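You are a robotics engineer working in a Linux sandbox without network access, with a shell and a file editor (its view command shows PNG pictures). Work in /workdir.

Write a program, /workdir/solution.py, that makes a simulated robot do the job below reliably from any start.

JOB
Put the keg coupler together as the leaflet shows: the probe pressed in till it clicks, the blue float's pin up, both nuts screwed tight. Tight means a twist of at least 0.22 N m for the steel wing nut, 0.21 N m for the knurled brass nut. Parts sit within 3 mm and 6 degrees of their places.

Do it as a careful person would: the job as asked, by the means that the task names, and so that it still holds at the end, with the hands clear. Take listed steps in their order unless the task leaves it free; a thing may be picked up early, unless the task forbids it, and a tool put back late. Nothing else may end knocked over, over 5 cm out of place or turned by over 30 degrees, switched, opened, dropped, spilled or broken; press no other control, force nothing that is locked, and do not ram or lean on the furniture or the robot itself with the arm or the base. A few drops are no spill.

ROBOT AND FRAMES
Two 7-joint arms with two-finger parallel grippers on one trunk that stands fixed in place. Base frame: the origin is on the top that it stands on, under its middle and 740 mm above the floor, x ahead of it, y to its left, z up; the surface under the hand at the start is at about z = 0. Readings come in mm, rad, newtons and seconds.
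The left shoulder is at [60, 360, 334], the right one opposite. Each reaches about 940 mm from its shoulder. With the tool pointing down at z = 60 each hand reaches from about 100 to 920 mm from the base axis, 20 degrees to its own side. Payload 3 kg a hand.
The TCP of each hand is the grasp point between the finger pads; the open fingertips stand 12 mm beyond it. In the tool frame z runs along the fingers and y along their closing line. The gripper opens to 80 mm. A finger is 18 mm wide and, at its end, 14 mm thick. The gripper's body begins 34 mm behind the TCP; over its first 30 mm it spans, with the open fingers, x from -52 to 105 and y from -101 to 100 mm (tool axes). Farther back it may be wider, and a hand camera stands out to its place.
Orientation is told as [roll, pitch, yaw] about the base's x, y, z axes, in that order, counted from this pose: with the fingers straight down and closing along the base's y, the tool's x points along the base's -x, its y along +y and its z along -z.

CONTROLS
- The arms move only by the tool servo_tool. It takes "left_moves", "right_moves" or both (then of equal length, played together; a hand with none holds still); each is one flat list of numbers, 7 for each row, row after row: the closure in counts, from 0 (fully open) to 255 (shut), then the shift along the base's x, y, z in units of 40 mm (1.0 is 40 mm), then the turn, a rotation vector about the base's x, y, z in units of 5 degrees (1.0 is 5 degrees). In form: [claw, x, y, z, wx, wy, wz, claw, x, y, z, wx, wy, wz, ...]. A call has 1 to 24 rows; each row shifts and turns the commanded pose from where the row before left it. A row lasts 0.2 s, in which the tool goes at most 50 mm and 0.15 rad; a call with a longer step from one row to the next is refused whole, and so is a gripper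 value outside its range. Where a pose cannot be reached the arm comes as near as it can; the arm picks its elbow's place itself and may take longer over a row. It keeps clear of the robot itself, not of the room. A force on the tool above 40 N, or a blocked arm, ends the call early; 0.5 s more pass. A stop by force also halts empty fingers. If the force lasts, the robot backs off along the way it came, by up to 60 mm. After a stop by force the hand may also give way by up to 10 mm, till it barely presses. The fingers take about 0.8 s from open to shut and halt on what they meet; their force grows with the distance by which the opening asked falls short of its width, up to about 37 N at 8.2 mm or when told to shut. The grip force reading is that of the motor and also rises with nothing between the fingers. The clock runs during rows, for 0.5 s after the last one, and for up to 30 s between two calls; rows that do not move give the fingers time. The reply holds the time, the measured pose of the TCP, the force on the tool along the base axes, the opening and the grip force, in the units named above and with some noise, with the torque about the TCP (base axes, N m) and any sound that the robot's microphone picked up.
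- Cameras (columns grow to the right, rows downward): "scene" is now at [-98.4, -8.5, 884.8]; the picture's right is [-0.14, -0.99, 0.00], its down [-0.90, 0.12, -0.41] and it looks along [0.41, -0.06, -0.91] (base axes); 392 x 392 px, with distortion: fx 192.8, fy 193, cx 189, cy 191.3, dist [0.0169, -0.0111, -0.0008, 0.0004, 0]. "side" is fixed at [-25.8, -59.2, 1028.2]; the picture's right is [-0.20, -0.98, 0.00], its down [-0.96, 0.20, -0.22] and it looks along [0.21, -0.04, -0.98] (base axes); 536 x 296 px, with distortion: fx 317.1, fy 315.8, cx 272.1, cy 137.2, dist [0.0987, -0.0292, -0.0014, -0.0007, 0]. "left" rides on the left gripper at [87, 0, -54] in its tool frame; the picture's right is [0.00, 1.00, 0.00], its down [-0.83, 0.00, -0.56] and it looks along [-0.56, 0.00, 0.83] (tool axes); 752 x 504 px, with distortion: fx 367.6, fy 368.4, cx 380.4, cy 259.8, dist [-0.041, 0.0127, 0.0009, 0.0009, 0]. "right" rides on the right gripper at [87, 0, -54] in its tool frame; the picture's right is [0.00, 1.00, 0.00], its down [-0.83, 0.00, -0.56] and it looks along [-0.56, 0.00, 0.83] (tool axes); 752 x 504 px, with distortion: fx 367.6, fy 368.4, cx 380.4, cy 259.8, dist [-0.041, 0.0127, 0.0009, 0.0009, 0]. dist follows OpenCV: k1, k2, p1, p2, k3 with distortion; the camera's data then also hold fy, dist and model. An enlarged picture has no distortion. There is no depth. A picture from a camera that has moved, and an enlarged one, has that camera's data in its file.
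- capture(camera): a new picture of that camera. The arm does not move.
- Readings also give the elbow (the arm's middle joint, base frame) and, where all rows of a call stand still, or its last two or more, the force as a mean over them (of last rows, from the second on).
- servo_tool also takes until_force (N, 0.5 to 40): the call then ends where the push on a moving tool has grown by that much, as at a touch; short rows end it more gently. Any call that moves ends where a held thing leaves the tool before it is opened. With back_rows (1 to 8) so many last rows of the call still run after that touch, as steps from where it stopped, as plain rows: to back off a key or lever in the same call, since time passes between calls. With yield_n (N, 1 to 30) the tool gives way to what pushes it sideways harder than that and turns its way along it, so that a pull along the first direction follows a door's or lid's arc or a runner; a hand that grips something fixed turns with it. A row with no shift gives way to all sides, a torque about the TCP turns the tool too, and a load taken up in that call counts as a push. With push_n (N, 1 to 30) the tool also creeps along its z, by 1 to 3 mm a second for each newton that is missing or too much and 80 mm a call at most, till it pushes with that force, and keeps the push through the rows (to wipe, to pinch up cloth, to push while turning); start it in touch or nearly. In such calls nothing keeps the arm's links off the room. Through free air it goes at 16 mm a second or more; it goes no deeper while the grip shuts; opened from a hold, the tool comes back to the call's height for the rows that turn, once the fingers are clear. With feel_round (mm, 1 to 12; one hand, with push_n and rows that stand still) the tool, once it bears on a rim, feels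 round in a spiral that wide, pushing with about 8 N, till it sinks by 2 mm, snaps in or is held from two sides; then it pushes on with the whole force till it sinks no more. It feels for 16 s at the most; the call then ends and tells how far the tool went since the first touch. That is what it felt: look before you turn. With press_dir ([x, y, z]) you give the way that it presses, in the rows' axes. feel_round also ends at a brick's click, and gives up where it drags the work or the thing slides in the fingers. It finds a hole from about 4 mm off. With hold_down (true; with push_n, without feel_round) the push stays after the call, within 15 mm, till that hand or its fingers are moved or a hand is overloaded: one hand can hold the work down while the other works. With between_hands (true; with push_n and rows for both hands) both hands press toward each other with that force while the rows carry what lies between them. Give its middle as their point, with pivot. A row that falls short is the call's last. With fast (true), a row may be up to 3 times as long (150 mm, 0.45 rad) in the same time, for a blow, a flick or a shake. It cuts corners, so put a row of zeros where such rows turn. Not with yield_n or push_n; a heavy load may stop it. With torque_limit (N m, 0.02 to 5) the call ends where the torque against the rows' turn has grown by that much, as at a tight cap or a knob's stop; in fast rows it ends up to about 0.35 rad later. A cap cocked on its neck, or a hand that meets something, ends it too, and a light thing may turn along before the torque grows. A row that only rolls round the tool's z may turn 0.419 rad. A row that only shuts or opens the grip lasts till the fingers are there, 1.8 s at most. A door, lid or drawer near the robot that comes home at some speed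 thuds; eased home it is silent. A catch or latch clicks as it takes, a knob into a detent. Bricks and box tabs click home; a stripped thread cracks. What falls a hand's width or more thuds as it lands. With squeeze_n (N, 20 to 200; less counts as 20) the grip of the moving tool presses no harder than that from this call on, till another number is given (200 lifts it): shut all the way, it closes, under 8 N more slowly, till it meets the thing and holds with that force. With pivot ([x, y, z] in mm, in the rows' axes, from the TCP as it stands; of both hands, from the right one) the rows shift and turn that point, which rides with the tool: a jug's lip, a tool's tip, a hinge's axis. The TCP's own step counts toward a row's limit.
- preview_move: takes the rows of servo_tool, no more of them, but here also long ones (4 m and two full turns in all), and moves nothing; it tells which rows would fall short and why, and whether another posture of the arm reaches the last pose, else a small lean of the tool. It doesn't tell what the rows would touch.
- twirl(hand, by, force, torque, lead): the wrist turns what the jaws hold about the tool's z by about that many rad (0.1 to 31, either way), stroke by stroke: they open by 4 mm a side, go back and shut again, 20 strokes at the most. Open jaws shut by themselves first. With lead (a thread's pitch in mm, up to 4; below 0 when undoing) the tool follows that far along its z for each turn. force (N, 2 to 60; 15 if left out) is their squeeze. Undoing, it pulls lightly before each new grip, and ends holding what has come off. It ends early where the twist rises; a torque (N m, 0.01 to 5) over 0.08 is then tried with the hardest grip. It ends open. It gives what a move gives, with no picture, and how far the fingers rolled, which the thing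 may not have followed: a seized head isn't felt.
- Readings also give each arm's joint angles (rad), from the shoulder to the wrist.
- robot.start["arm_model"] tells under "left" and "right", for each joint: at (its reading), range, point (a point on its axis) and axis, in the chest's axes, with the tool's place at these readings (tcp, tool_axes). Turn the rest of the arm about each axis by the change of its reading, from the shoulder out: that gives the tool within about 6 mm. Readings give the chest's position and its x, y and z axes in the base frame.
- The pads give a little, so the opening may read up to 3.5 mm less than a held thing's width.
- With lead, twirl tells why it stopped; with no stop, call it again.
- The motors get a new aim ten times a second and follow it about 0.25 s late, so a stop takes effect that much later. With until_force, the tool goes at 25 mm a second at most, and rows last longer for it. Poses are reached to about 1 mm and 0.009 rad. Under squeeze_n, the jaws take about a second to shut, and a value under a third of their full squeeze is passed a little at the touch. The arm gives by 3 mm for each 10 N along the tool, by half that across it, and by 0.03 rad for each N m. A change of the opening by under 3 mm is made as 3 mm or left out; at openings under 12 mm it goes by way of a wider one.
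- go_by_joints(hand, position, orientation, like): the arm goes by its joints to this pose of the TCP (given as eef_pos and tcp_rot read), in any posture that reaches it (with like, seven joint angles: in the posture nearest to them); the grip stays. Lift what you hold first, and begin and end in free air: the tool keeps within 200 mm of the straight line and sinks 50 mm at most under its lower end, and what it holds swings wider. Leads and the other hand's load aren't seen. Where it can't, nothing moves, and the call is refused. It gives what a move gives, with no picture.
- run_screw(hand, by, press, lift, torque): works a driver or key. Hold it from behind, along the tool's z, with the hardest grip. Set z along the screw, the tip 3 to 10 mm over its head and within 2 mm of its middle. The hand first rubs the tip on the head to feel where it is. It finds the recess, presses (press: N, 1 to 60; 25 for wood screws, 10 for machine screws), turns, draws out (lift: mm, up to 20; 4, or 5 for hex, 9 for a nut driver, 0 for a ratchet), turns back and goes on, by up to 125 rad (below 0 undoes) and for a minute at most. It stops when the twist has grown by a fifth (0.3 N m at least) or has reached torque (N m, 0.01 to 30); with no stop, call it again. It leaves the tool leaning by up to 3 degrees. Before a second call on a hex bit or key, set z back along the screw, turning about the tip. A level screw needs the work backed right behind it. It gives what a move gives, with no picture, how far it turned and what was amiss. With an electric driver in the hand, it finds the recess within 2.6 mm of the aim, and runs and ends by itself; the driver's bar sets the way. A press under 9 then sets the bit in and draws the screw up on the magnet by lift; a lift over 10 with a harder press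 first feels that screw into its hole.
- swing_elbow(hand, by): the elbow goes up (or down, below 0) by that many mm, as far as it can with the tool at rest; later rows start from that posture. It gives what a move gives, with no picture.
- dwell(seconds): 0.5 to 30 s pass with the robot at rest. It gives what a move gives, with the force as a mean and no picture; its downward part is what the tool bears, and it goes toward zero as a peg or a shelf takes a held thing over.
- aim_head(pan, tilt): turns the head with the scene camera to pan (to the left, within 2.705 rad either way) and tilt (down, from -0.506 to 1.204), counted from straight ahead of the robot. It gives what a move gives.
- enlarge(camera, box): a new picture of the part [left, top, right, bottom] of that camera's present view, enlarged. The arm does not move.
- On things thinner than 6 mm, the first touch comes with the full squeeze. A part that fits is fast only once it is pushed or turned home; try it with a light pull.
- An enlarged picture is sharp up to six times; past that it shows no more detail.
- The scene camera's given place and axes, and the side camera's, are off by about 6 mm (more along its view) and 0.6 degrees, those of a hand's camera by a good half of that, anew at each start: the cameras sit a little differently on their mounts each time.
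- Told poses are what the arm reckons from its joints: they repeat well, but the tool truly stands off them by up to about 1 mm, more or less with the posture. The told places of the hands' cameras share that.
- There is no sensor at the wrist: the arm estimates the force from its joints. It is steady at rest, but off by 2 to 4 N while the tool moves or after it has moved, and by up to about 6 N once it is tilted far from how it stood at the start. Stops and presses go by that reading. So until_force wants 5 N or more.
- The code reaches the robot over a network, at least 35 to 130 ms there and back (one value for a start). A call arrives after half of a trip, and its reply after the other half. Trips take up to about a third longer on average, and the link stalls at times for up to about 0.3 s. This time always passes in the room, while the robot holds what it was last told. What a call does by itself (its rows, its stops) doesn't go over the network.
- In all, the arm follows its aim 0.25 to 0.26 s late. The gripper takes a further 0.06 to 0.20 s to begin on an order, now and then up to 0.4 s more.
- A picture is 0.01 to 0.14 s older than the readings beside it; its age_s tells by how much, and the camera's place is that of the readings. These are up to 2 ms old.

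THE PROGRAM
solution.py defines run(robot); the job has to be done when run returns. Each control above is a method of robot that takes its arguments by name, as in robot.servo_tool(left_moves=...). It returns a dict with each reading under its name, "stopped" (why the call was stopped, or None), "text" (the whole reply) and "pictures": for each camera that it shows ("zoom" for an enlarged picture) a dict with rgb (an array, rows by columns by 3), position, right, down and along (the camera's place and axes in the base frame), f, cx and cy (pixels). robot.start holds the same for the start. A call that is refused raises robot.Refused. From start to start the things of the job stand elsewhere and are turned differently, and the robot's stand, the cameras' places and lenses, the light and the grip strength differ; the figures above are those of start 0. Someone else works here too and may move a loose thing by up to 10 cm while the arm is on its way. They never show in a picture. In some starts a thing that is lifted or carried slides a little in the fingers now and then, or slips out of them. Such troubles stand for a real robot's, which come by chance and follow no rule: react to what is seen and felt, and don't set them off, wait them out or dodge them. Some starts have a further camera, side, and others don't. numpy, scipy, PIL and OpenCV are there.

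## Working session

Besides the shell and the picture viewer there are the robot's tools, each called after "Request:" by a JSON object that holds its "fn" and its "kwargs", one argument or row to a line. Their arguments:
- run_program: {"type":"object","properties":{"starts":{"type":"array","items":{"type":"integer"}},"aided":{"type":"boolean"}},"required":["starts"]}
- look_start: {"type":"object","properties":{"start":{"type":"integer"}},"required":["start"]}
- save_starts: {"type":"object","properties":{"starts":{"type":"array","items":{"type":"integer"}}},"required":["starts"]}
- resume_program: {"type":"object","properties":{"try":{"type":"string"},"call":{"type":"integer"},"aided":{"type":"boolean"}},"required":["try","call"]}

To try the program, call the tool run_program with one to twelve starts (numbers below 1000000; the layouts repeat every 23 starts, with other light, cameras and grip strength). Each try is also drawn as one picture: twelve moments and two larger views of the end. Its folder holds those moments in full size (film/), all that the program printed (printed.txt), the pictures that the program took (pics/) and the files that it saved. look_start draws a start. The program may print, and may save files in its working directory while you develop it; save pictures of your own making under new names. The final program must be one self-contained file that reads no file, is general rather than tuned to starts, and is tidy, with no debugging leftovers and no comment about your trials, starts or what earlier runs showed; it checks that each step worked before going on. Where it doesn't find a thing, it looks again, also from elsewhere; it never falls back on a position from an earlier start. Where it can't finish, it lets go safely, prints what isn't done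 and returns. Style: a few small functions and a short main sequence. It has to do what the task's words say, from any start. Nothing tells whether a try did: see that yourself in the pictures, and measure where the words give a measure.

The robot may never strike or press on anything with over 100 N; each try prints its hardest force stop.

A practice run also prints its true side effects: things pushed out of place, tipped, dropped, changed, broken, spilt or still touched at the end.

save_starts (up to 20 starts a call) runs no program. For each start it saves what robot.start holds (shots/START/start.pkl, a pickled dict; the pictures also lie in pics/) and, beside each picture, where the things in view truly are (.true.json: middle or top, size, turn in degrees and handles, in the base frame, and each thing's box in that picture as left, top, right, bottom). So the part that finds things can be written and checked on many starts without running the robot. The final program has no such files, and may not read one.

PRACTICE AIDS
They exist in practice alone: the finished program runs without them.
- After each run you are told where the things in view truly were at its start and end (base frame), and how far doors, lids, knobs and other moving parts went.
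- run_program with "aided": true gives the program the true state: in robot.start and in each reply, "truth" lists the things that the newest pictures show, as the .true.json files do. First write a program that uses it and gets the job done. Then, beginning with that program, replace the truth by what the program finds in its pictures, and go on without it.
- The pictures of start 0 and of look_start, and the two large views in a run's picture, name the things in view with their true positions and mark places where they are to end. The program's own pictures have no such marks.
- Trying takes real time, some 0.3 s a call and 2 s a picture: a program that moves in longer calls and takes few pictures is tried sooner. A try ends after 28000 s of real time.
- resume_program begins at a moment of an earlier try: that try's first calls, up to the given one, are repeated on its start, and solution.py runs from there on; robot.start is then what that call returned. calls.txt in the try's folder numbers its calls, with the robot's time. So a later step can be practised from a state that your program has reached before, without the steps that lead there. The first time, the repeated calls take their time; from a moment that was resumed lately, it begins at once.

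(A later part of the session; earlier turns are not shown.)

```bash
cd /workdir/dev; cat p4.py
```

```text
# ---------------------------------------------------------------- the bench

Way = namedtuple("Way", "cost tools width thickness turn", defaults=(0, 0))
OUTLOOKS = (40, 150, 60), (300, 300, 34), (430, 140, 25)    # the point looked at, and the hand's pitch
FAINT, CLEAR = 0.3, 0.42                                    # scores of a part that may be there, and that is
LEAN_COST = [-1, -0.6, -0.05, 0.05, 0.95, 1], [40, 14, 10, 3, 2, 0]    # by the cosine of the angle between fingers and part


def aimed(point, distance, rotation):
    """The tool pose from which the camera looks at a point."""
    camera = pose(rotation=rotation) @ CAMERA_MOUNT
    return pose(point - camera[:3, 2] * distance - camera[:3, 3], rotation)


class Bench:
    """Both hands, and where the things are."""

    def __init__(self, robot):
        self.robot, self.hands = robot, [Hand(robot, "left"), Hand(robot, "right")]
        self.places, self.delivered, self.fitted, self.failed, self.way = {}, set(), set(), [], None
        self.offsets = cycle([(0, 0), (70, -30), (-60, 60), (80, 80), (-60, -30)])

    def other(self, hand):
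        return self.hands[hand is self.hands[0]]

    def things(self, *without):
        return np.vstack([MAST, *(shape.solid(T) for shape, T in self.places.items() if shape not in without)])

    def plan(self, hands, ways, *without):
        """Of these ways the best that one of the hands can go: the cost, hand, way and first posture."""
        things, ways, best = self.things(*without), sorted(ways, key=lambda way: way.cost), (np.inf, None, None, None)
        fixed = np.vstack([things, *(hand.foot for hand in self.hands)])
        for batch in (ways[k:k + 40] for k in range(0, len(ways), 40)):
            batch = [way for way in batch if way.cost + 4 < best[0] and hand_gaps(way.tools[-1:], way.width, fixed) > 0.5]
            for hand in hands if batch else ():
                tools, room = np.array([way.tools for way in batch]), np.vstack([things, self.other(hand).body(PARKED)])
                gaps = np.array([hand_gaps(way.tools, way.width, np.vstack([room, hand.foot])) for way in batch])
                first, costs = hand.postures(tools[:, 0], room)
                q = first
                costs += [way.cost for way in batch] + np.maximum(25 - gaps[:, 0], 0) / 5
                costs += np.interp(gaps.min(1), [0.5, 1, 3, 6, 15], [99, 12, 5, 2, 0])
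                for failed in self.failed:
                    costs += 6 * np.exp(-(((tools[:, -1] - failed) * [3, 3, 3, 0.05]) ** 2).sum((1, 2)))
                for later in tools[:, 1:].transpose(1, 0, 2, 3):
                    q, reached = hand.chain.inverse(later, q, 10)
                    costs += np.where(reached & (hand.chain.link_gaps(q, room) > 3), hand.chain.strain(q) / 4, np.inf)
                if costs.min() < min(best[0], 99):
                    best = costs.min(), hand, batch[costs.argmin()], first[costs.argmin()]
        return best

    def go(self, hand, target, posture=None):
        balls = np.vstack([self.things(), self.other(hand).body(self.other(hand).q)])
        if posture is None:
            (posture,), (cost,) = hand.postures(target[None], balls)
            if cost == np.inf:
                raise Trouble("the %s arm has no posture for a pose" % hand.name)
        hand.travel(target, posture, balls)

    def park(self, hand):
        if np.abs(hand.q - PARKED).max() > 0.15:
            self.go(hand, hand.chain.forward(PARKED[None])[0][0], PARKED)

    def approach(self, plan):
        """Brings the planned hand to the beginning of its way."""
        _, hand, way, posture = plan
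        if hand is None:
            raise Trouble("there is no room for a hand")
        self.way = way
        self.park(self.other(hand))
        if hand.part is None:
            hand.open(way.width)
        self.go(hand, way.tools[0], posture)
        hand.servo(way.tools[0], rests=1)
        return hand, way

    def prepare(self):
        for hand in self.hands:
            x, y, z = hand.tool[:3, 3]
            if x > 500 and y * hand.side > 50:
                hand.servo(shifted(hand.tool, [0, 70 * hand.side, max(0, 340 - z)]))
            hand.servo(pose([330, hand.tool[1, 3], 370], pointing(0)), step=45)

    def look_from(self, x, y, pitch):
        """A view from each hand of its own side of the table."""
        for hand in self.hands:
            self.go(hand, aimed([x, y * hand.side, 0], 420, pointing(0, pitch)))
            if hand.mount is CAMERA_MOUNT:
                hand.calibrate()
        if any(hand.mount is CAMERA_MOUNT for hand in self.hands):
            raise Trouble("a camera does not show its fingers clearly")
        return [hand.look() for hand in self.hands]

    def survey(self, wanted):
        """Finds what is missing, from another place each time; for the wanted part it also looks further out."""
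        x, y = next(self.offsets)
        for hand in sorted(self.hands, key=lambda hand: hand.side * hand.tool[1, 3]):
            hand.open(80)
            self.go(hand, pose([330, (170 + y) * hand.side, 370], pointing(0)))
        pictures = [(hand, hand.tool, hand.picture()) for hand in self.hands]
        views = self.look_from(260 + x, 150 + y, 34)
        views[:0] = [View(picture, tool @ hand.mount, [apply(tool, cover) for cover in finger_covers(80)])
                     for hand, tool, picture in pictures]
        self.find_fixtures(Overview(views, (-20, -430), (620, 400), 2.5))
        overview = Overview(views)
        scores = {part: self.find_part(part, overview, FAINT if part is wanted else CLEAR)
                  for part in PARTS if part not in self.places and part not in self.fitted or part is wanted}
        for outlook in OUTLOOKS:
            if scores[wanted] < CLEAR:
                scores[wanted] = self.find_part(wanted, Overview(self.look_from(*outlook)), scores[wanted])
        if BORE not in self.places:
            self.find_sockets()
        if wanted not in self.places:
            raise Trouble("it is nowhere to be seen")

    def find_fixtures(self, overview):
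        def settle(shape, guesses):
            self.places[shape] = best_fit(shape, guesses, overview.views, np.diag([5, 5, 0.5, 0, 0, 0.1]), 4)[0]

        def rests(yaws, x=0):
            return [pose([x, 0, 0], turn(UP, yaw)) for yaw in yaws]

        behind = lattice(np.arange(-150, 151, 7), np.arange(-400, 401, 7), [0])
        settle(LEAFLET, search(LEAFLET, rests(range(-24, 25, 2), 560), behind, overview.views[:2], 7)[:8])
        if COUPLER not in self.places:
            settle(POST, search(POST, rests([0], 560), behind, overview.views[:2], 7))
            settle(COUPLER, overview.guesses(COUPLER, rests(range(0, 360, 4)), 5))
        free = True
        for holder in HOLDERS:
            settle(holder, overview.guesses(holder, rests(range(0, 180, 4)), 5, free))
            free = overview.outside(self.places[holder], 95, 45)

    def guesses(self, part, overview):
        """Groups of poses at which a part may be, the likeliest group first."""
        places = self.places
        if part.socket:
            yield [places[holder] @ pose([x, 0, part.socket]) for holder in HOLDERS for x in (-50, 0, 50)]
        free = overview.outside(places[LEAFLET], 105, 215) & overview.outside(places[POST], 42, 42)
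        free &= overview.outside(places[COUPLER], *((40, 125) if part.colour is GREY else (30, 30)))
        for holder in HOLDERS:
            free &= overview.outside(places[holder], 78, 28)
        for x, y, _, radius in [(0, 0, 0, 65), *(hand.foot[0] for hand in self.hands)]:
            free &= overview.away([x, y], radius)
        for other in set(PARTS) & set(places) - {part}:
            free &= overview.away(other.middle(places[other]), other.radius)
        for tilt in part.tilts:
            yield overview.guesses(part, part.resting(tilt), 4 + int(part.length / 10), free)
        rest = part.resting(part.tilts[0])[0]
        yield [places[COUPLER] @ shifted(rest, p) for p in lattice([-60, -30, 30, 60], np.arange(-75, 76, 30), [0])]

    def floor(self, point):
        """The height of what a thing rests on at this point: the coupler's plate or the table."""
        return 8.0 * (np.abs(apply(np.linalg.inv(self.places[COUPLER]), point)[:2] - [0, -4]) < [58, 80]).all()

    def find_part(self, part, overview, best):
        """Takes enlarged pictures of the likely places till one shows the part clearly; gives the best score."""
        span = 6 + part.length / 7
        for guesses in self.guesses(part, overview):
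            found = [locate(part, shifted(T, self.floor(part.middle(T)) * UP), overview.views, span) for T in guesses]
            for T, _ in sorted(found, key=lambda found: -found[1])[:3]:
                shown = [view.shows(apply(T, part.core)).mean() - np.linalg.norm(view.eye - T[:3, 3]) / 1000
                         for view in overview.views[-2:]]
                view = self.hands[np.argmax(shown)].look(part.middle(T), part.size + 4 + span)
                spot = np.r_[part.middle(T)[:2], self.floor(part.middle(T))]
                others = [shifted(part.resting(tilt)[0], spot) for tilt in part.tilts if abs(tilt - tilt_of(T)) > 10]
                for T, score in [locate(part, T, [view], span / 2), *(locate(part, T, [view], span) for T in others)]:
                    if score > best:
                        self.places[part], best = T, score
                if best > CLEAR:
                    return best
        return best

    def ways_to_take(self, part, scatter=0):
        """Ways to come down on a part and grip it; a lying part may be gripped askew, which turns it."""
        T, ways = self.places[part], []
        upright = abs(T[2, 2]) > 0.95
        along = heading(T, 0 if upright else 2)
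        if upright:
            yaws, skews, holds = range(0, 360, 9), [0], part.holds
        elif part.round:
            yaws, skews, holds = [0, 180], [0, 15, -15, 30, -30], part.holds
        else:
            yaws, skews, holds = [90, 270], [0], [(part.length / 2, part.length, 0)]
        for yaw, skew, pitch, (height, thickness, cost) in product(yaws, skews, range(-60, 61, 10), holds):
            swing, lean, aside, back = scatter * RANDOM.uniform([-5, -5, -4, 0], [5, 5, 4, 2])
            point, skew = apply(T, height * UP), skew + swing * (not upright)
            tool = pose(point, pointing(along + yaw + skew + swing * upright, pitch + lean)) @ pose([aside, 0, -part.depth - back])
            rise = max(self.floor(point) + 1.5 - apply(tool, lattice([-7.5, 7.5], [0], [12]))[:, 2].min(), 0)
            tool = shifted(tool, rise * UP)
            grip = np.linalg.inv(tool) @ turned(T, skew, point)
            cost += np.interp(-grip[2, 2], *LEAN_COST) - min(grip[0, 2], 0) * 2 + abs(pitch) / 30
            cost += abs(skew) / 6 + max(abs(skew) - 15, 0) * abs(height - part.centre[2]) / 20
            cost += (rise + abs(aside)) / 2 + back + 0.3 * RANDOM.random()
            if rise < 7 and box_gaps(hand_boxes(thickness + 4), part.solid(grip)) > 0:
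                tools = [tool @ pose(-distance * UP) for distance in (55, 25, 0)]
                ways += [Way(cost + 14 / spare, tools, thickness + spare + abs(skew) / 2, thickness, skew)
                         for spare in ((7, 4) if scatter else (14, 7))]
        return ways

    def plan_to_take(self, part):
        plan = self.plan(self.hands, self.ways_to_take(part), part)
        if plan[0] > 13:
            ways = [way for _ in range(8) for way in self.ways_to_take(part, 1)]
            plan = min(plan, self.plan(self.hands, ways, part), key=lambda plan: plan[0])
        return plan

    def ways_to_put(self, hand, seat):
        """Ways to lower the held part into its seat as far as the fingers allow, if that is far enough to guide it."""
        part, base = hand.part, SEATS[hand.part].base
        tools = [seat @ pose(rotation=turn(UP, yaw)) @ np.linalg.inv(hand.grip) for yaw in range(0, 360, 10)]
        entry, balls = self.places[base][2, 3] + base.length - seat[2, 3], base.solid(self.places[base])
        for short in np.arange(0, max(entry - part.length / 5, 3), 0.5):
            if hand_gaps([shifted(tools[0], short * UP)], hand.width + 2, balls) > 0:
                rises = entry + (20 if part is PROBE else 40), (entry + short) / 2 + 6, short + 3
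                return [Way(0.3 * RANDOM.random(), [shifted(tool, up * UP) for up in rises], hand.width + 10) for tool in tools]
        return []

    def ways_to_lay(self, hand):
        """Ways to let the held part go low over a free spot, as near as can be to a tilt from which it can be fitted."""
        part, things, ways = hand.part, self.things(), []
        spots = lattice(np.arange(200, 441, 20), np.arange(-240, 241, 20), [0])
        room = (cdist(spots[:, :2], things[:, :2]) - things[:, 3]).min(1)
        far = np.linalg.norm(spots - [330, 100 * hand.side, 0], axis=1)
        spots = spots[np.argsort(far / 10 - np.minimum(room, 120))[:3]]
        body = np.vstack([corners(box) for box in hand_boxes(hand.width + 14)])
        for axis, lean in product(np.eye(3)[:2], range(-84, 85, 3)):
            tool = pose(rotation=turn(axis, lean) @ pointing(0))
            T, heights = tool @ hand.grip, apply(tool, body)[:, 2]
            lowest = min(part.bottom(T) - 0.5, heights[:48].min() + 1, heights[48:].min() - 5)
            error = min(abs(tilt_of(T) - tilt) + 2 * k for k, tilt in enumerate(part.tilts) if tilt < 180)
            cost, drop = error / 2 + 20 * (error > 50), part.bottom(T) - lowest
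            for spot, yaw in product(spots, range(0, 360, 20) if drop < 40 else ()):
                low = pose(spot - lowest * UP, turn(UP, yaw)) @ shifted(tool, -part.middle(T) * [1, 1, 0])
                ways.append(Way(cost + drop / 4 + 0.3 * RANDOM.random(), [shifted(low, 50 * UP), low], hand.width + 14))
        return ways

    def examine(self, hand, shape, T, margin):
        """Views of a thing from where the hand is and, where there is room, from there with the wrist turned."""
        start, balls, target = hand.tool, np.vstack([self.things(), hand.foot]), (shape.middle(T), shape.size + margin)
        views = [hand.look(*target)]
        for degrees in np.array([70, -70, 45, -45]) * -np.sign(hand.q[6] + 0.8):
            sweep = [start @ pose(rotation=turn(-UP, part * degrees)) for part in (0.3, 0.7, 1)]
            reachable = hand.chain.low[6] < hand.q[6] + np.radians(degrees) < hand.chain.high[6]
            if reachable and hand_gaps(sweep, hand.width, balls, hand.load()).min() > 8:
                hand.servo(sweep[-1], rests=1)
                views.append(hand.look(*target))
                hand.servo(start, rests=1)
                break
        return views

    def inspect(self, shape, T):
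        """Views of a thing on the coupler, from an empty hand right above it."""
        above = [*T[:2, 3], max(T[2, 3] + shape.length + 35, 155)]
        hand, _ = self.approach(self.plan(self.hands, [Way(0, [pose(above, pointing(yaw))], 50) for yaw in range(0, 360, 20)]))
        return self.examine(hand, shape, T, 8)

    def find_sockets(self):
        """Measures the coupler's two openings from near by."""
        for socket, y in ((PORT, -60), (BORE, 0)):
            guess = self.places[COUPLER] @ pose([0, y, 0])
            T, score = locate(socket, guess, self.inspect(socket, guess), 6)
            if score < 0.2:
                del self.places[COUPLER]
                raise Trouble("the coupler is not where it seemed to be")
            self.places[socket] = pose([*socket.middle(T)[:2], 0])
        x, y = self.places[BORE][:2, 3] - self.places[PORT][:2, 3]
        self.places[COUPLER] = self.places[BORE] @ pose(rotation=turn(UP, np.degrees(np.arctan2(-x, y))))
```

```bash
cd /workdir/dev; cat p5.py; cat mk res x_log.py
```

```text
# ---------------------------------------------------------------- the job

SEATED = np.diag([1.5, 1.5, 1.5, 0.05, 0.05, 0.05])         # how far a fitted part's pose may be off
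FEELERS = np.vstack([0 * UP, *(r * spokes(np.array([0, 3, 1, 4, 2, 5]) * np.pi / 3 + r) for r in (1.2, 2.3))])


class Job(Bench):
    """The steps of the assembly."""

    def seat(self, part):
        """The pose at which a part comes to rest on its base."""
        base = SEATS[part].base
        return pose([*base.crown.middle(self.places[base])[:2], SEATS[part].height])

    def take(self, part):
        """Grips a part and lifts it; gives the hand."""
        for _ in range(3):
            planned, (hand, way) = self.places[part], self.approach(self.plan_to_take(part))
            T, score = locate(part, planned, self.examine(hand, part, planned, 8), 8)
            if score < FAINT:
                del self.places[part]
                raise Trouble("it is not where it was")
            T = self.places[part] = spun(T, planned, 0.01 if part.round else 180)
            above, near, tool = tools = T @ np.linalg.inv(planned) @ way.tools
            if np.abs(tools - way.tools).max() < 6 and hand_gaps(tools, way.width, self.things(part)).min() > 0:
                break
        else:
            raise Trouble("its place is unclear")
        del self.places[part]
        hand.servo(near, rests=1)
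        for back in (8, 0):
            if hand.servo(tool @ pose(-back * UP), step=4, rests=1, until_force=10):
                break
        if np.linalg.norm((tool - hand.tool)[:3, 3]) > 4:
            raise Trouble("something is in the way of the fingers")
        hand.open(way.thickness - 2.5 if part.soft else 0)
        hand.part, hand.bias = part, 0
        hand.grip = np.linalg.inv(hand.tool) @ turned(T, way.turn, apply(tool, part.depth * UP))
        hand.servo(shifted(hand.tool, 5 * UP), step=5)
        hand.servo(shifted(above, 5 * UP), rests=1)
        self.check_grip(hand)
        return hand

    def check_grip(self, hand):
        """Measures how the part sits between the fingers now.

        One view tells distance badly: as long as the part has not slid across the view, its distance is kept.
        """
        part, before, across = hand.part, hand.tool @ hand.grip, np.arange(-8, 8.1)
        view, axes = hand.look(part.middle(before), part.size + 5), hand.tool[:3, :3].T
        if part.soft and hand.width > 1.5 * part.radius:
            squash = np.diag([1, min(hand.width / 2 / part.radius, 1), 1, 1])
            view.matrix = view.matrix @ hand.tool @ squash @ np.linalg.inv(hand.tool)
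        pivot, normal = apply(hand.tool, part.depth * UP), np.cross(before[:3, 2], axes[1])
        skewed = [turned(before, skew, pivot, normal) for skew in (0, -4, 4, -8, 8)]
        starts = [turned(T, pitch, part.middle(T), axes[1]) for T in skewed for pitch in range(-24, 25, 3)]
        starts = search(part, starts, lattice(across, [0], across) @ axes, [view], 1)[:4]
        freedom = np.diag([2, 1, 2, 0.1 if part.soft else 0.04, 0.1, 0.05]) @ np.kron(np.eye(2), axes)
        (T, score), slid = best_fit(part, skewed, [view], freedom), best_fit(part, starts, [view], freedom)
        T, score = slid if slid[1] > 1.1 * score else (T, score)
        if score < 0.18 or not hand.holds():
            raise Trouble("it is not properly in the fingers")
        ray, change = unit(part.middle(T) - view.eye), part.middle(T) - part.middle(before)
        if abs(change @ np.cross(ray, axes[1])) < 1.5:
            hand.bias = change @ ray
        hand.grip = np.linalg.inv(hand.tool) @ spun(shifted(T, -hand.bias * ray), before, 0.01 if part.round else 180)

    def let_go(self, hand, width):
        self.places[hand.part], hand.part = hand.tool @ hand.grip, None
        hand.open(width)
        hand.withdraw()

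    def lay(self, hand):
        """Lays the held part on the table, to be gripped anew."""
        part, (_, way) = hand.part, self.approach(self.plan([hand], self.ways_to_lay(hand)))
        hand.servo(way.tools[1], step=3, until_force=8)
        self.let_go(hand, way.width)
        if part.bottom(self.places[part]) > 6 or min(abs(tilt_of(self.places[part]) - part.tilts)) > 5:
            del self.places[part]

    def put(self, hand):
        """Puts the held part in its seat; with a grip that does not allow this, it is laid down instead."""
        part, base = hand.part, SEATS[hand.part].base
        for _ in range(3):
            grip, plan = hand.grip, self.plan([hand], self.ways_to_put(hand, self.seat(part)))
            if plan[0] > 25:
                return self.lay(hand)
            self.delivered.add(part)
            _, way = self.approach(plan)
            if hand.tool[2, 2] < -0.8:
                self.check_base(hand, base)
            self.check_grip(hand)
            if np.abs(part.solid(hand.grip) - part.solid(grip)).max() < 3:
                break
        tool = spun(pose([*self.seat(part)[:2, 3], 0]), hand.tool @ hand.grip) @ np.linalg.inv(hand.grip)
        self.insert(hand, tool, self.places[base][2, 3] + base.length, (way.tools[-1] @ grip)[2, 3] - 3)
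        self.let_go(hand, way.width)

    def check_base(self, hand, base):
        """Measures the base again with the hand that is going to put something on it."""
        T = self.places[base]
        T, score = best_fit(base.crown, [T], self.examine(hand, base.crown, T, 6), SEATED)
        if score > 0.25 and np.linalg.norm(base.crown.middle(T) - base.crown.middle(self.places[base])) < 2.5:
            self.places[base] = T if base in PARTS else pose([*base.middle(T)[:2], 0])
        elif base in self.fitted:
            self.fitted.remove(base)
            raise Trouble("the %s under it has to be looked at again" % base.name)

    def insert(self, hand, tool, entry, depth):
        """Lowers the held part's foot past the entry height to the depth, feeling round where it does not go in.

        A nut follows its hose tail first and the axis of its thread later.
        """
        def at(height, aside=0):
            return shifted(tool, aside + height * UP + drift * np.interp(entry - height, [20, 30], [0, 1]))

        top, drift = entry + 2, (self.places[SEATS[hand.part].socket] - self.seat(hand.part))[:3, 3] * [1, 1, 0]
        for height in (entry + 12, entry + 6):
            hand.servo(at(height), rests=1)
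        for aside in FEELERS:
            hand.servo(at(top, aside), rests=1)
            for height in np.linspace(top, depth - 1, 2 + int((top - depth) / 12))[1:]:
                if hand.servo(at(height, aside), step=1.2, until_force=10):
                    break
            top = (hand.tool @ hand.grip)[2, 3] + 2.5
            if top < depth + 4.5:
                return
            hand.servo(shifted(hand.tool, 2.5 * UP))
        raise Trouble("it does not go in")

    def sits(self, part, height):
        """Looks whether a part sits in its place with its foot down to this height, and else where it is near by."""
        seat, crown, across = shifted(self.places[SEATS[part].socket], height * UP), part.crown, np.arange(-4, 4.1)
        T = self.places[part] = seat
        views, lowest = self.inspect(crown, seat), (SEATS[part].home or height) - height - 2.5
        if part is FLOAT:
            seen = crown.painted(seat, views) > 0.4
        else:
            T = locate(crown, seat, views, 3)[0]
            starts = [T @ pose(rotation=turn(axis, tilt)) for axis in spokes(np.arange(8) * np.pi / 4) for tilt in (1, 7, 14, 22)]
            starts = search(crown, starts, lattice(across, across, np.arange(lowest, 6.5)), views, 1)[:4]
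            T, score = best_fit(crown, [T, *starts], views, SEATED, 1)
            self.places[part], seen = T, score > FAINT
        if not seen:
            del self.places[part]
        x, y, z = crown.middle(T) - crown.middle(seat)
        return seen and np.hypot(x, y) < 2.4 and lowest < z < 2.4 and tilt_of(T) < 5

    def settled(self, part):
        """Whether a part that was brought to its seat sits in it; a soft one that lies askew gets a push."""
        seat = self.seat(part)
        if np.linalg.norm((self.places.get(part, seat) - seat)[:3, 3]) > 40:
            return False
        if self.sits(part, seat[2, 3]):
            return True
        if not (part.soft and part in self.places):
            return False
        self.push(part, 10)
        return self.sits(part, seat[2, 3])

    def mount(self, part):
        """Finds a part, puts it in its seat and sees that it is there."""
        socket, base = SEATS[part][:2]
        if base in PARTS and base not in self.fitted:
            self.mount(base)
        self.fitted.discard(part)
        for _ in range(4):
            if part in self.delivered and self.settled(part):
                return self.fitted.add(part)
            if part not in self.places or socket not in self.places:
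                self.survey(part)
            self.put(self.take(part))
        raise Trouble("it is not in its place yet")

    def push(self, part, force):
        """Pushes down on a part with the shut fingers; tells whether it clicked."""
        top = np.r_[self.seat(part)[:2, 3], part.solid(self.places[part])[:, 2].max()]
        ways = [Way(0, [pose(top + up * UP, pointing(yaw)) for up in (45, 15)], 0) for yaw in range(0, 360, 20)]
        hand, way = self.approach(self.plan(self.hands, ways, part))
        hand.servo(way.tools[1], rests=1)
        hand.servo(shifted(way.tools[1], -18 * UP), step=0.8, until_force=force)
        clicked = "snap" in hand.text or "click" in hand.text
        hand.withdraw()
        return clicked

    def press(self, part):
        """Presses a part in till it clicks."""
        if not (self.push(part, 26) or self.push(part, 32)):
            raise Trouble("it does not click")
        if not self.sits(part, SEATS[part].home):
            raise Trouble("it is not home")

    def tighten(self, nut):
        """Screws a nut down with the longest strokes that there is room for, and sees that it is home."""
        if nut not in self.places or nut not in self.fitted:
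            self.mount(nut)
        socket, _, _, home = SEATS[nut]
        centre, width = self.places[socket][:3, 3] + (home + nut.length + 3.5) * UP, 44 if nut.round else 76
        ways = [Way(400 / stroke, [pose(centre + 45 * UP, pointing(yaw))] +
                    [pose(centre, pointing(yaw - share * stroke)) for share in np.linspace(0, 1, 9)], width, turn=stroke)
                for yaw in range(0, 360, 10) for stroke in ((180, 120, 90, 60, 40) if nut.round else (180,))]
        hand, way = self.approach(self.plan(self.hands, ways, nut))
        wings = heading(self.places.pop(nut), 1)
        if hand.servo(way.tools[1], step=5, until_force=10):
            raise Trouble("something is in the way of the fingers")
        self.wind(hand, way, nut, wings)
        hand.withdraw()
        if not self.sits(nut, home):
            raise Trouble("it is not home")

    def wind(self, hand, way, nut, wings):
        """Turns a nut round by round, till after two rounds in a row it has borne more than the twist asked for.

        Wings stop the fingers; on a round nut they slide, so its twist is tried apart.
        """
        def angle():
            return (heading(way.tools[1]) - heading(hand.tool) + 90) % 360 - 90

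        def grip(at):
            hand.screw(-angle(), fast=True, rests=1)
            hand.servo(way.tools[1], rests=1)
            hand.screw(at, fast=True, rests=1)
            hand.open(0)
            if abs(hand.width - 2 * nut.radius) > 4:
                raise Trouble("the fingers do not sit on the hub")

        hub, proofs = 0 if nut.round else heading(way.tools[1]) - wings - 15, 0
        for _ in range(9):
            for _ in range(360 // way.turn):
                grip(0 if nut.round else (hub + 10) % 180 - 10)
                tight = "asked" in hand.screw(way.turn - angle(), torque_limit=0.7)
                hub = angle() - 15 * tight
                hand.open(way.width)
                if tight:
                    break
            if nut.round and not tight:
                grip(0)
                tight = "asked" in hand.read(self.robot.twirl(hand=hand.name, by=0.3, force=60, torque=0.25, lead=PITCH))
                hand.open(way.width)
            proofs = proofs + 1 if tight else 0
            if proofs == 2:
                return
        raise Trouble("it does not get tight")

    def recover(self):
        """Gets the hands empty and out of narrow places."""
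        for hand in self.hands:
            hand.move(rests=2)
            if hand.part and not hand.holds():
                hand.part = None
            if not hand.part and hand.holds():
                hand.open(min(hand.width + 12, 80))
            hand.withdraw()
            if hand.part:
                self.lay(hand)

    def attempt(self, step, *parts):
        """Tries a step till it works; tells whether it did."""
        for _ in range(10):
            try:
                self.recover()
                step(*parts)
                return True
            except (Trouble, self.robot.Refused) as trouble:
                print(step.__name__, *(part.name for part in parts), "-", trouble)
                self.failed += [self.way.tools[-1]] if self.way else []
        return False

    def finish(self):
        for hand in self.hands:
            self.park(hand)


def run(robot):
    job = Job(robot)
    steps = [(job.mount, PROBE), (job.press, PROBE), (job.mount, FLOAT), (job.mount, SEAL), (job.mount, STEEL_TAIL),
             (job.mount, WING_NUT), (job.tighten, WING_NUT), (job.mount, VALVE), (job.mount, BRASS_TAIL),
             (job.mount, BRASS_NUT), (job.tighten, BRASS_NUT)]
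    job.attempt(job.prepare)
    while steps and job.attempt(*steps[0]):
        del steps[0]
    job.attempt(job.finish)
    print("Not done: " + ", ".join(step.__name__ + " " + part.name for step, part in steps) if steps else "Done.")
#!/bin/sh
cd /workdir/dev; cat p1.py p2.py p2b.py p3.py p4.py p5.py "$@" > /workdir/solution.py; python3 -m pyflakes /workdir/solution.py 2>/dev/null; python3 -m py_compile /workdir/solution.py
#!/bin/sh
# res RUN CALL STEP PART
cd /workdir/dev; d=$(cd ../runs; ls -d $1* | head -1); echo "RESUME=['$d/c$2.pkl',('$3','$4')]" > /tmp/res.py; shift 4; ./mk x_log.py /tmp/res.py x_res.py "$@"


import pickle,time,os,sys
np.set_printoptions(precision=2,suppress=True,linewidth=200)
GO=[]; REAL={}; LOG=[]; NOTES=[]; STATE={'calls':0,'t':0,'job':None,'truth':None}
NAMES={v:k for k,v in list(globals().items()) if isinstance(v,Shape)}; NAMES.update({HOLDERS[0]:'H0',HOLDERS[1]:'H1'})
SH={v:k for k,v in NAMES.items()}
for _p in PARTS:
    if _p.crown is not _p: NAMES[_p.crown]=NAMES[_p]+'.crown'
def note(*a):
    f=lambda v: NAMES.get(v,'?') if isinstance(v,Shape) else v.name[0].upper() if isinstance(v,Hand) else (f'{v[:3,3].round(1)}{v[:3,2].round(2)}' if isinstance(v,np.ndarray) and v.shape==(4,4) else (round(float(v),2) if isinstance(v,(float,np.floating)) else v))
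    open('notes.txt','a').write('[%d c%d] %s\n'%(len(LOG),STATE['calls'],' '.join(str(f(v)) for v in a)))
    NOTES.append((len(LOG),[NAMES.get(v) if isinstance(v,Shape) else v.name if isinstance(v,Hand) else str(v) if isinstance(v,Exception) else v for v in a]))
class Spy:
    def __init__(s,robot): s.robot=robot; s.start=robot.start; s.Refused=robot.Refused
    def __getattr__(s,n):
        def call(**k):
            who=[]; f=sys._getframe(1)
            while f and len(who)<7:
                if f.f_code.co_name not in ('w','servo','picture','<listcomp>'): who.append(f.f_code.co_name)
                f=f.f_back
            who='<'.join(who[:3])
            t0=time.time()
            try: r=getattr(s.robot,n)(**k)
            except s.Refused as e:
                note('REFUSED',n,who,e,k.get('hand'),np.array(k.get('position',0)),np.array(k.get('like',0)),'from',*[h.q for h in STATE['job'].hands]); raise
            if n=='go_by_joints':
                d=np.abs(np.array(r[k['hand']+'_joint angles'])-k['like']).max(); q0=STATE['job'].hands[k['hand']=='right'].q
                GO.append((q0,k['like'],r[k['hand']+'_joint angles'],r['time_s']-STATE['t']))
                if d>0.15: note('POSTURE off',d,who)
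            STATE['calls']+=1; REAL[n]=REAL.get(n,np.zeros(2))+[1,time.time()-t0]
            if r.get('truth') and n in('capture','enlarge'): STATE['truth']=r['truth']
            if 'time_s' in r and n not in ('capture','enlarge'):
                h=k.get('hand') or ('left' if 'left_moves' in k else 'right'); STATE['t']=r['time_s']
                ex=[l for l in r['text'].split('\n') if not l.startswith(('left_','right_','left joints','right joints','time_s','chest','head','stops so far'))]
                open('moves.txt','a').write('c%d %.0f r%.1f %s %s %s w%s g%s F%s Mz%s %s\n'%(STATE['calls'],r['time_s'],time.time()-t0,who,h[0],r[h+'_eef_pos'],r[h+'_width'],r[h+'_grip_force'],r[h+'_wrist_force'],r[h+'_moment'][2],' | '.join(ex)[:200]))
                ex=[l for l in ex if ('asked' not in l or 'torque' in l) and l.strip()]
                if ex: note('EVENT',who,' | '.join(ex)[:220])
            return r
        return call
_picture=Hand.picture
def picture(self,box=None):
    c=_picture(self,box)
    LOG.append(dict(c,rgb=cv2.imencode('.jpg',c['rgb'],[cv2.IMWRITE_JPEG_QUALITY,97,cv2.IMWRITE_JPEG_SAMPLING_FACTOR,cv2.IMWRITE_JPEG_SAMPLING_FACTOR_444])[1],cam=self.name,box=box,tool=self.tool.copy(),width=self.width,mount=self.mount.copy(),truth=STATE['truth']))
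    return c
Hand.picture=picture
_look=Hand.look
def look(self,*a,**k):
    v=_look(self,*a,**k); v.entry=LOG[-1]; return v
Hand.look=look
KEY=dict(zip(PARTS,['probe','float','seal','steel hose','wing','valve','brass hose','brass nut']))
def truth(shape,T):
    p=SH.get(NAMES[shape].split('.')[0])
    for t in (STATE['truth'] or []) if p in KEY else []:
        if KEY[p] in t['name'] and 'centre' in t: return 'err%s tilt%d'%((p.middle(T)-t['centre']).round(1),t['tilt'])
    return ''
def logged(fn,tag):
    def w(shape,T0,views,*a):
        T,share=fn(shape,T0,views,*a); f=sys._getframe(1); who=f.f_code.co_name
        if who in('<genexpr>','<listcomp>'): who=f.f_back.f_code.co_name
        if who in ('locate','settle','calibrate') or shape not in NAMES: return T,share
        if who=='find_part' and len(views)>1 or who=='sits' and tag=='loc': return T,share
        if isinstance(T0,list): T0=T0[0]
        for v in views:
            if hasattr(v,'entry'): v.entry.setdefault('fits',[]).append((NAMES[shape],T,share,who))
        if who=='check_grip': STATE['shares'].append(round(share,2))
        else: note(who,tag,shape,T,'d%s'%(shape.middle(T)-shape.middle(T0)).round(1),'v%d'%len(views),share,'p%.2f'%shape.painted(T,views),truth(shape,T))
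        return T,share
    return w
best_fit=logged(best_fit,'fit'); locate=logged(locate,'loc')
def wrap(cls,name):
    def deco(g):
        f=getattr(cls,name)
        def w(self,*a,**k): return g(f,self,*a,**k)
        w.__name__=name; setattr(cls,name,w)
    return deco
@wrap(Job,'check_grip')
def w(f,b,h):
    G=h.grip; STATE['shares']=[]
    try: f(b,h)
    finally: note('grip',h.part,h,h.grip,'d%s'%(h.part.middle(h.grip)-h.part.middle(G)).round(1),'bias',h.bias,'w',h.width,[float(x) for x in STATE['shares']],truth(h.part,h.tool@h.grip))
@wrap(Bench,'approach')
def w(f,b,plan):
    who=sys._getframe(2).f_code.co_name
    if who!='inspect' or plan[0]>6: note('plan',who,plan[1],plan[0],*([plan[2].tools[-1],'w',plan[2].width,'t',plan[2].turn] if plan[1] else []))
    return f(b,plan)
@wrap(Job,'insert')
def w(f,b,h,tool,entry,depth):
    c=STATE['calls']
    try: f(b,h,tool,entry,depth)
    finally: note('insert',h.part,'entry',entry,'depth',depth,'off',(h.tool-tool)[:2,3].round(1),'foot',(h.tool@h.grip)[2,3],'calls',STATE['calls']-c)
@wrap(Job,'sits')
def w(f,b,p,z):
    r=f(b,p,z)
    if not r: note('NOT SEATED',p)
    return r
@wrap(Job,'recover')
def w(f,b):
    e=sys._getframe(2).f_locals; STATE['job']=b
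    note('STEP' if e['_']==0 else 'RETRY',e['step'].__name__,*e['parts'],'t',STATE['t'])
    pickle.dump(state(b),open('c%d.pkl'%STATE['calls'],'wb'))
    return f(b)
_painted=Shape.painted
def painted(self,T,views):
    r=_painted(self,T,views)
    if self is FLOAT.crown:
        note('float',r)
        for v in views: v.entry.setdefault('fits',[]).append(('FLOAT.crown',T,r,'sits'))
    return r
Shape.painted=painted
_ti=Trouble.__init__
def ti(self,*a): note('TROUBLE',*a); _ti(self,*a)
Trouble.__init__=ti
def state(b):
    return dict(lens={h.name:dict(h.lens,rgb=0) for h in b.hands},places={NAMES[k]:v for k,v in b.places.items()},fitted=[NAMES[k] for k in b.fitted],delivered=[NAMES[k] for k in b.delivered],
        hands=[dict(mount=h.mount,opening=h.opening,part=NAMES.get(h.part),grip=h.grip,bias=h.bias,refuge=h.refuge) for h in b.hands])
def restore(b,path):
    d=pickle.load(open('/workdir/runs/'+path,'rb'))
    b.places={SH[k]:v for k,v in d['places'].items()}; b.fitted={SH[k] for k in d['fitted']}; b.delivered={SH[k] for k in d.get('delivered',[])}
    for h,e in zip(b.hands,d['hands']):
        h.__dict__.update(e); h.part=SH.get(h.part); h.lens=d['lens'][h.name]
_run=run
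def run(robot):
    t=time.time()
    try: _run(Spy(robot))
    finally:
        note('END real',time.time()-t,'cpu',time.process_time(),'robot',STATE['t'],{k:v.round().tolist() for k,v in REAL.items()})
        pickle.dump(dict(state(STATE['job']),log=LOG,notes=NOTES,go=GO,truth=robot.start.get('truth')),open('log.pkl','wb'))
```

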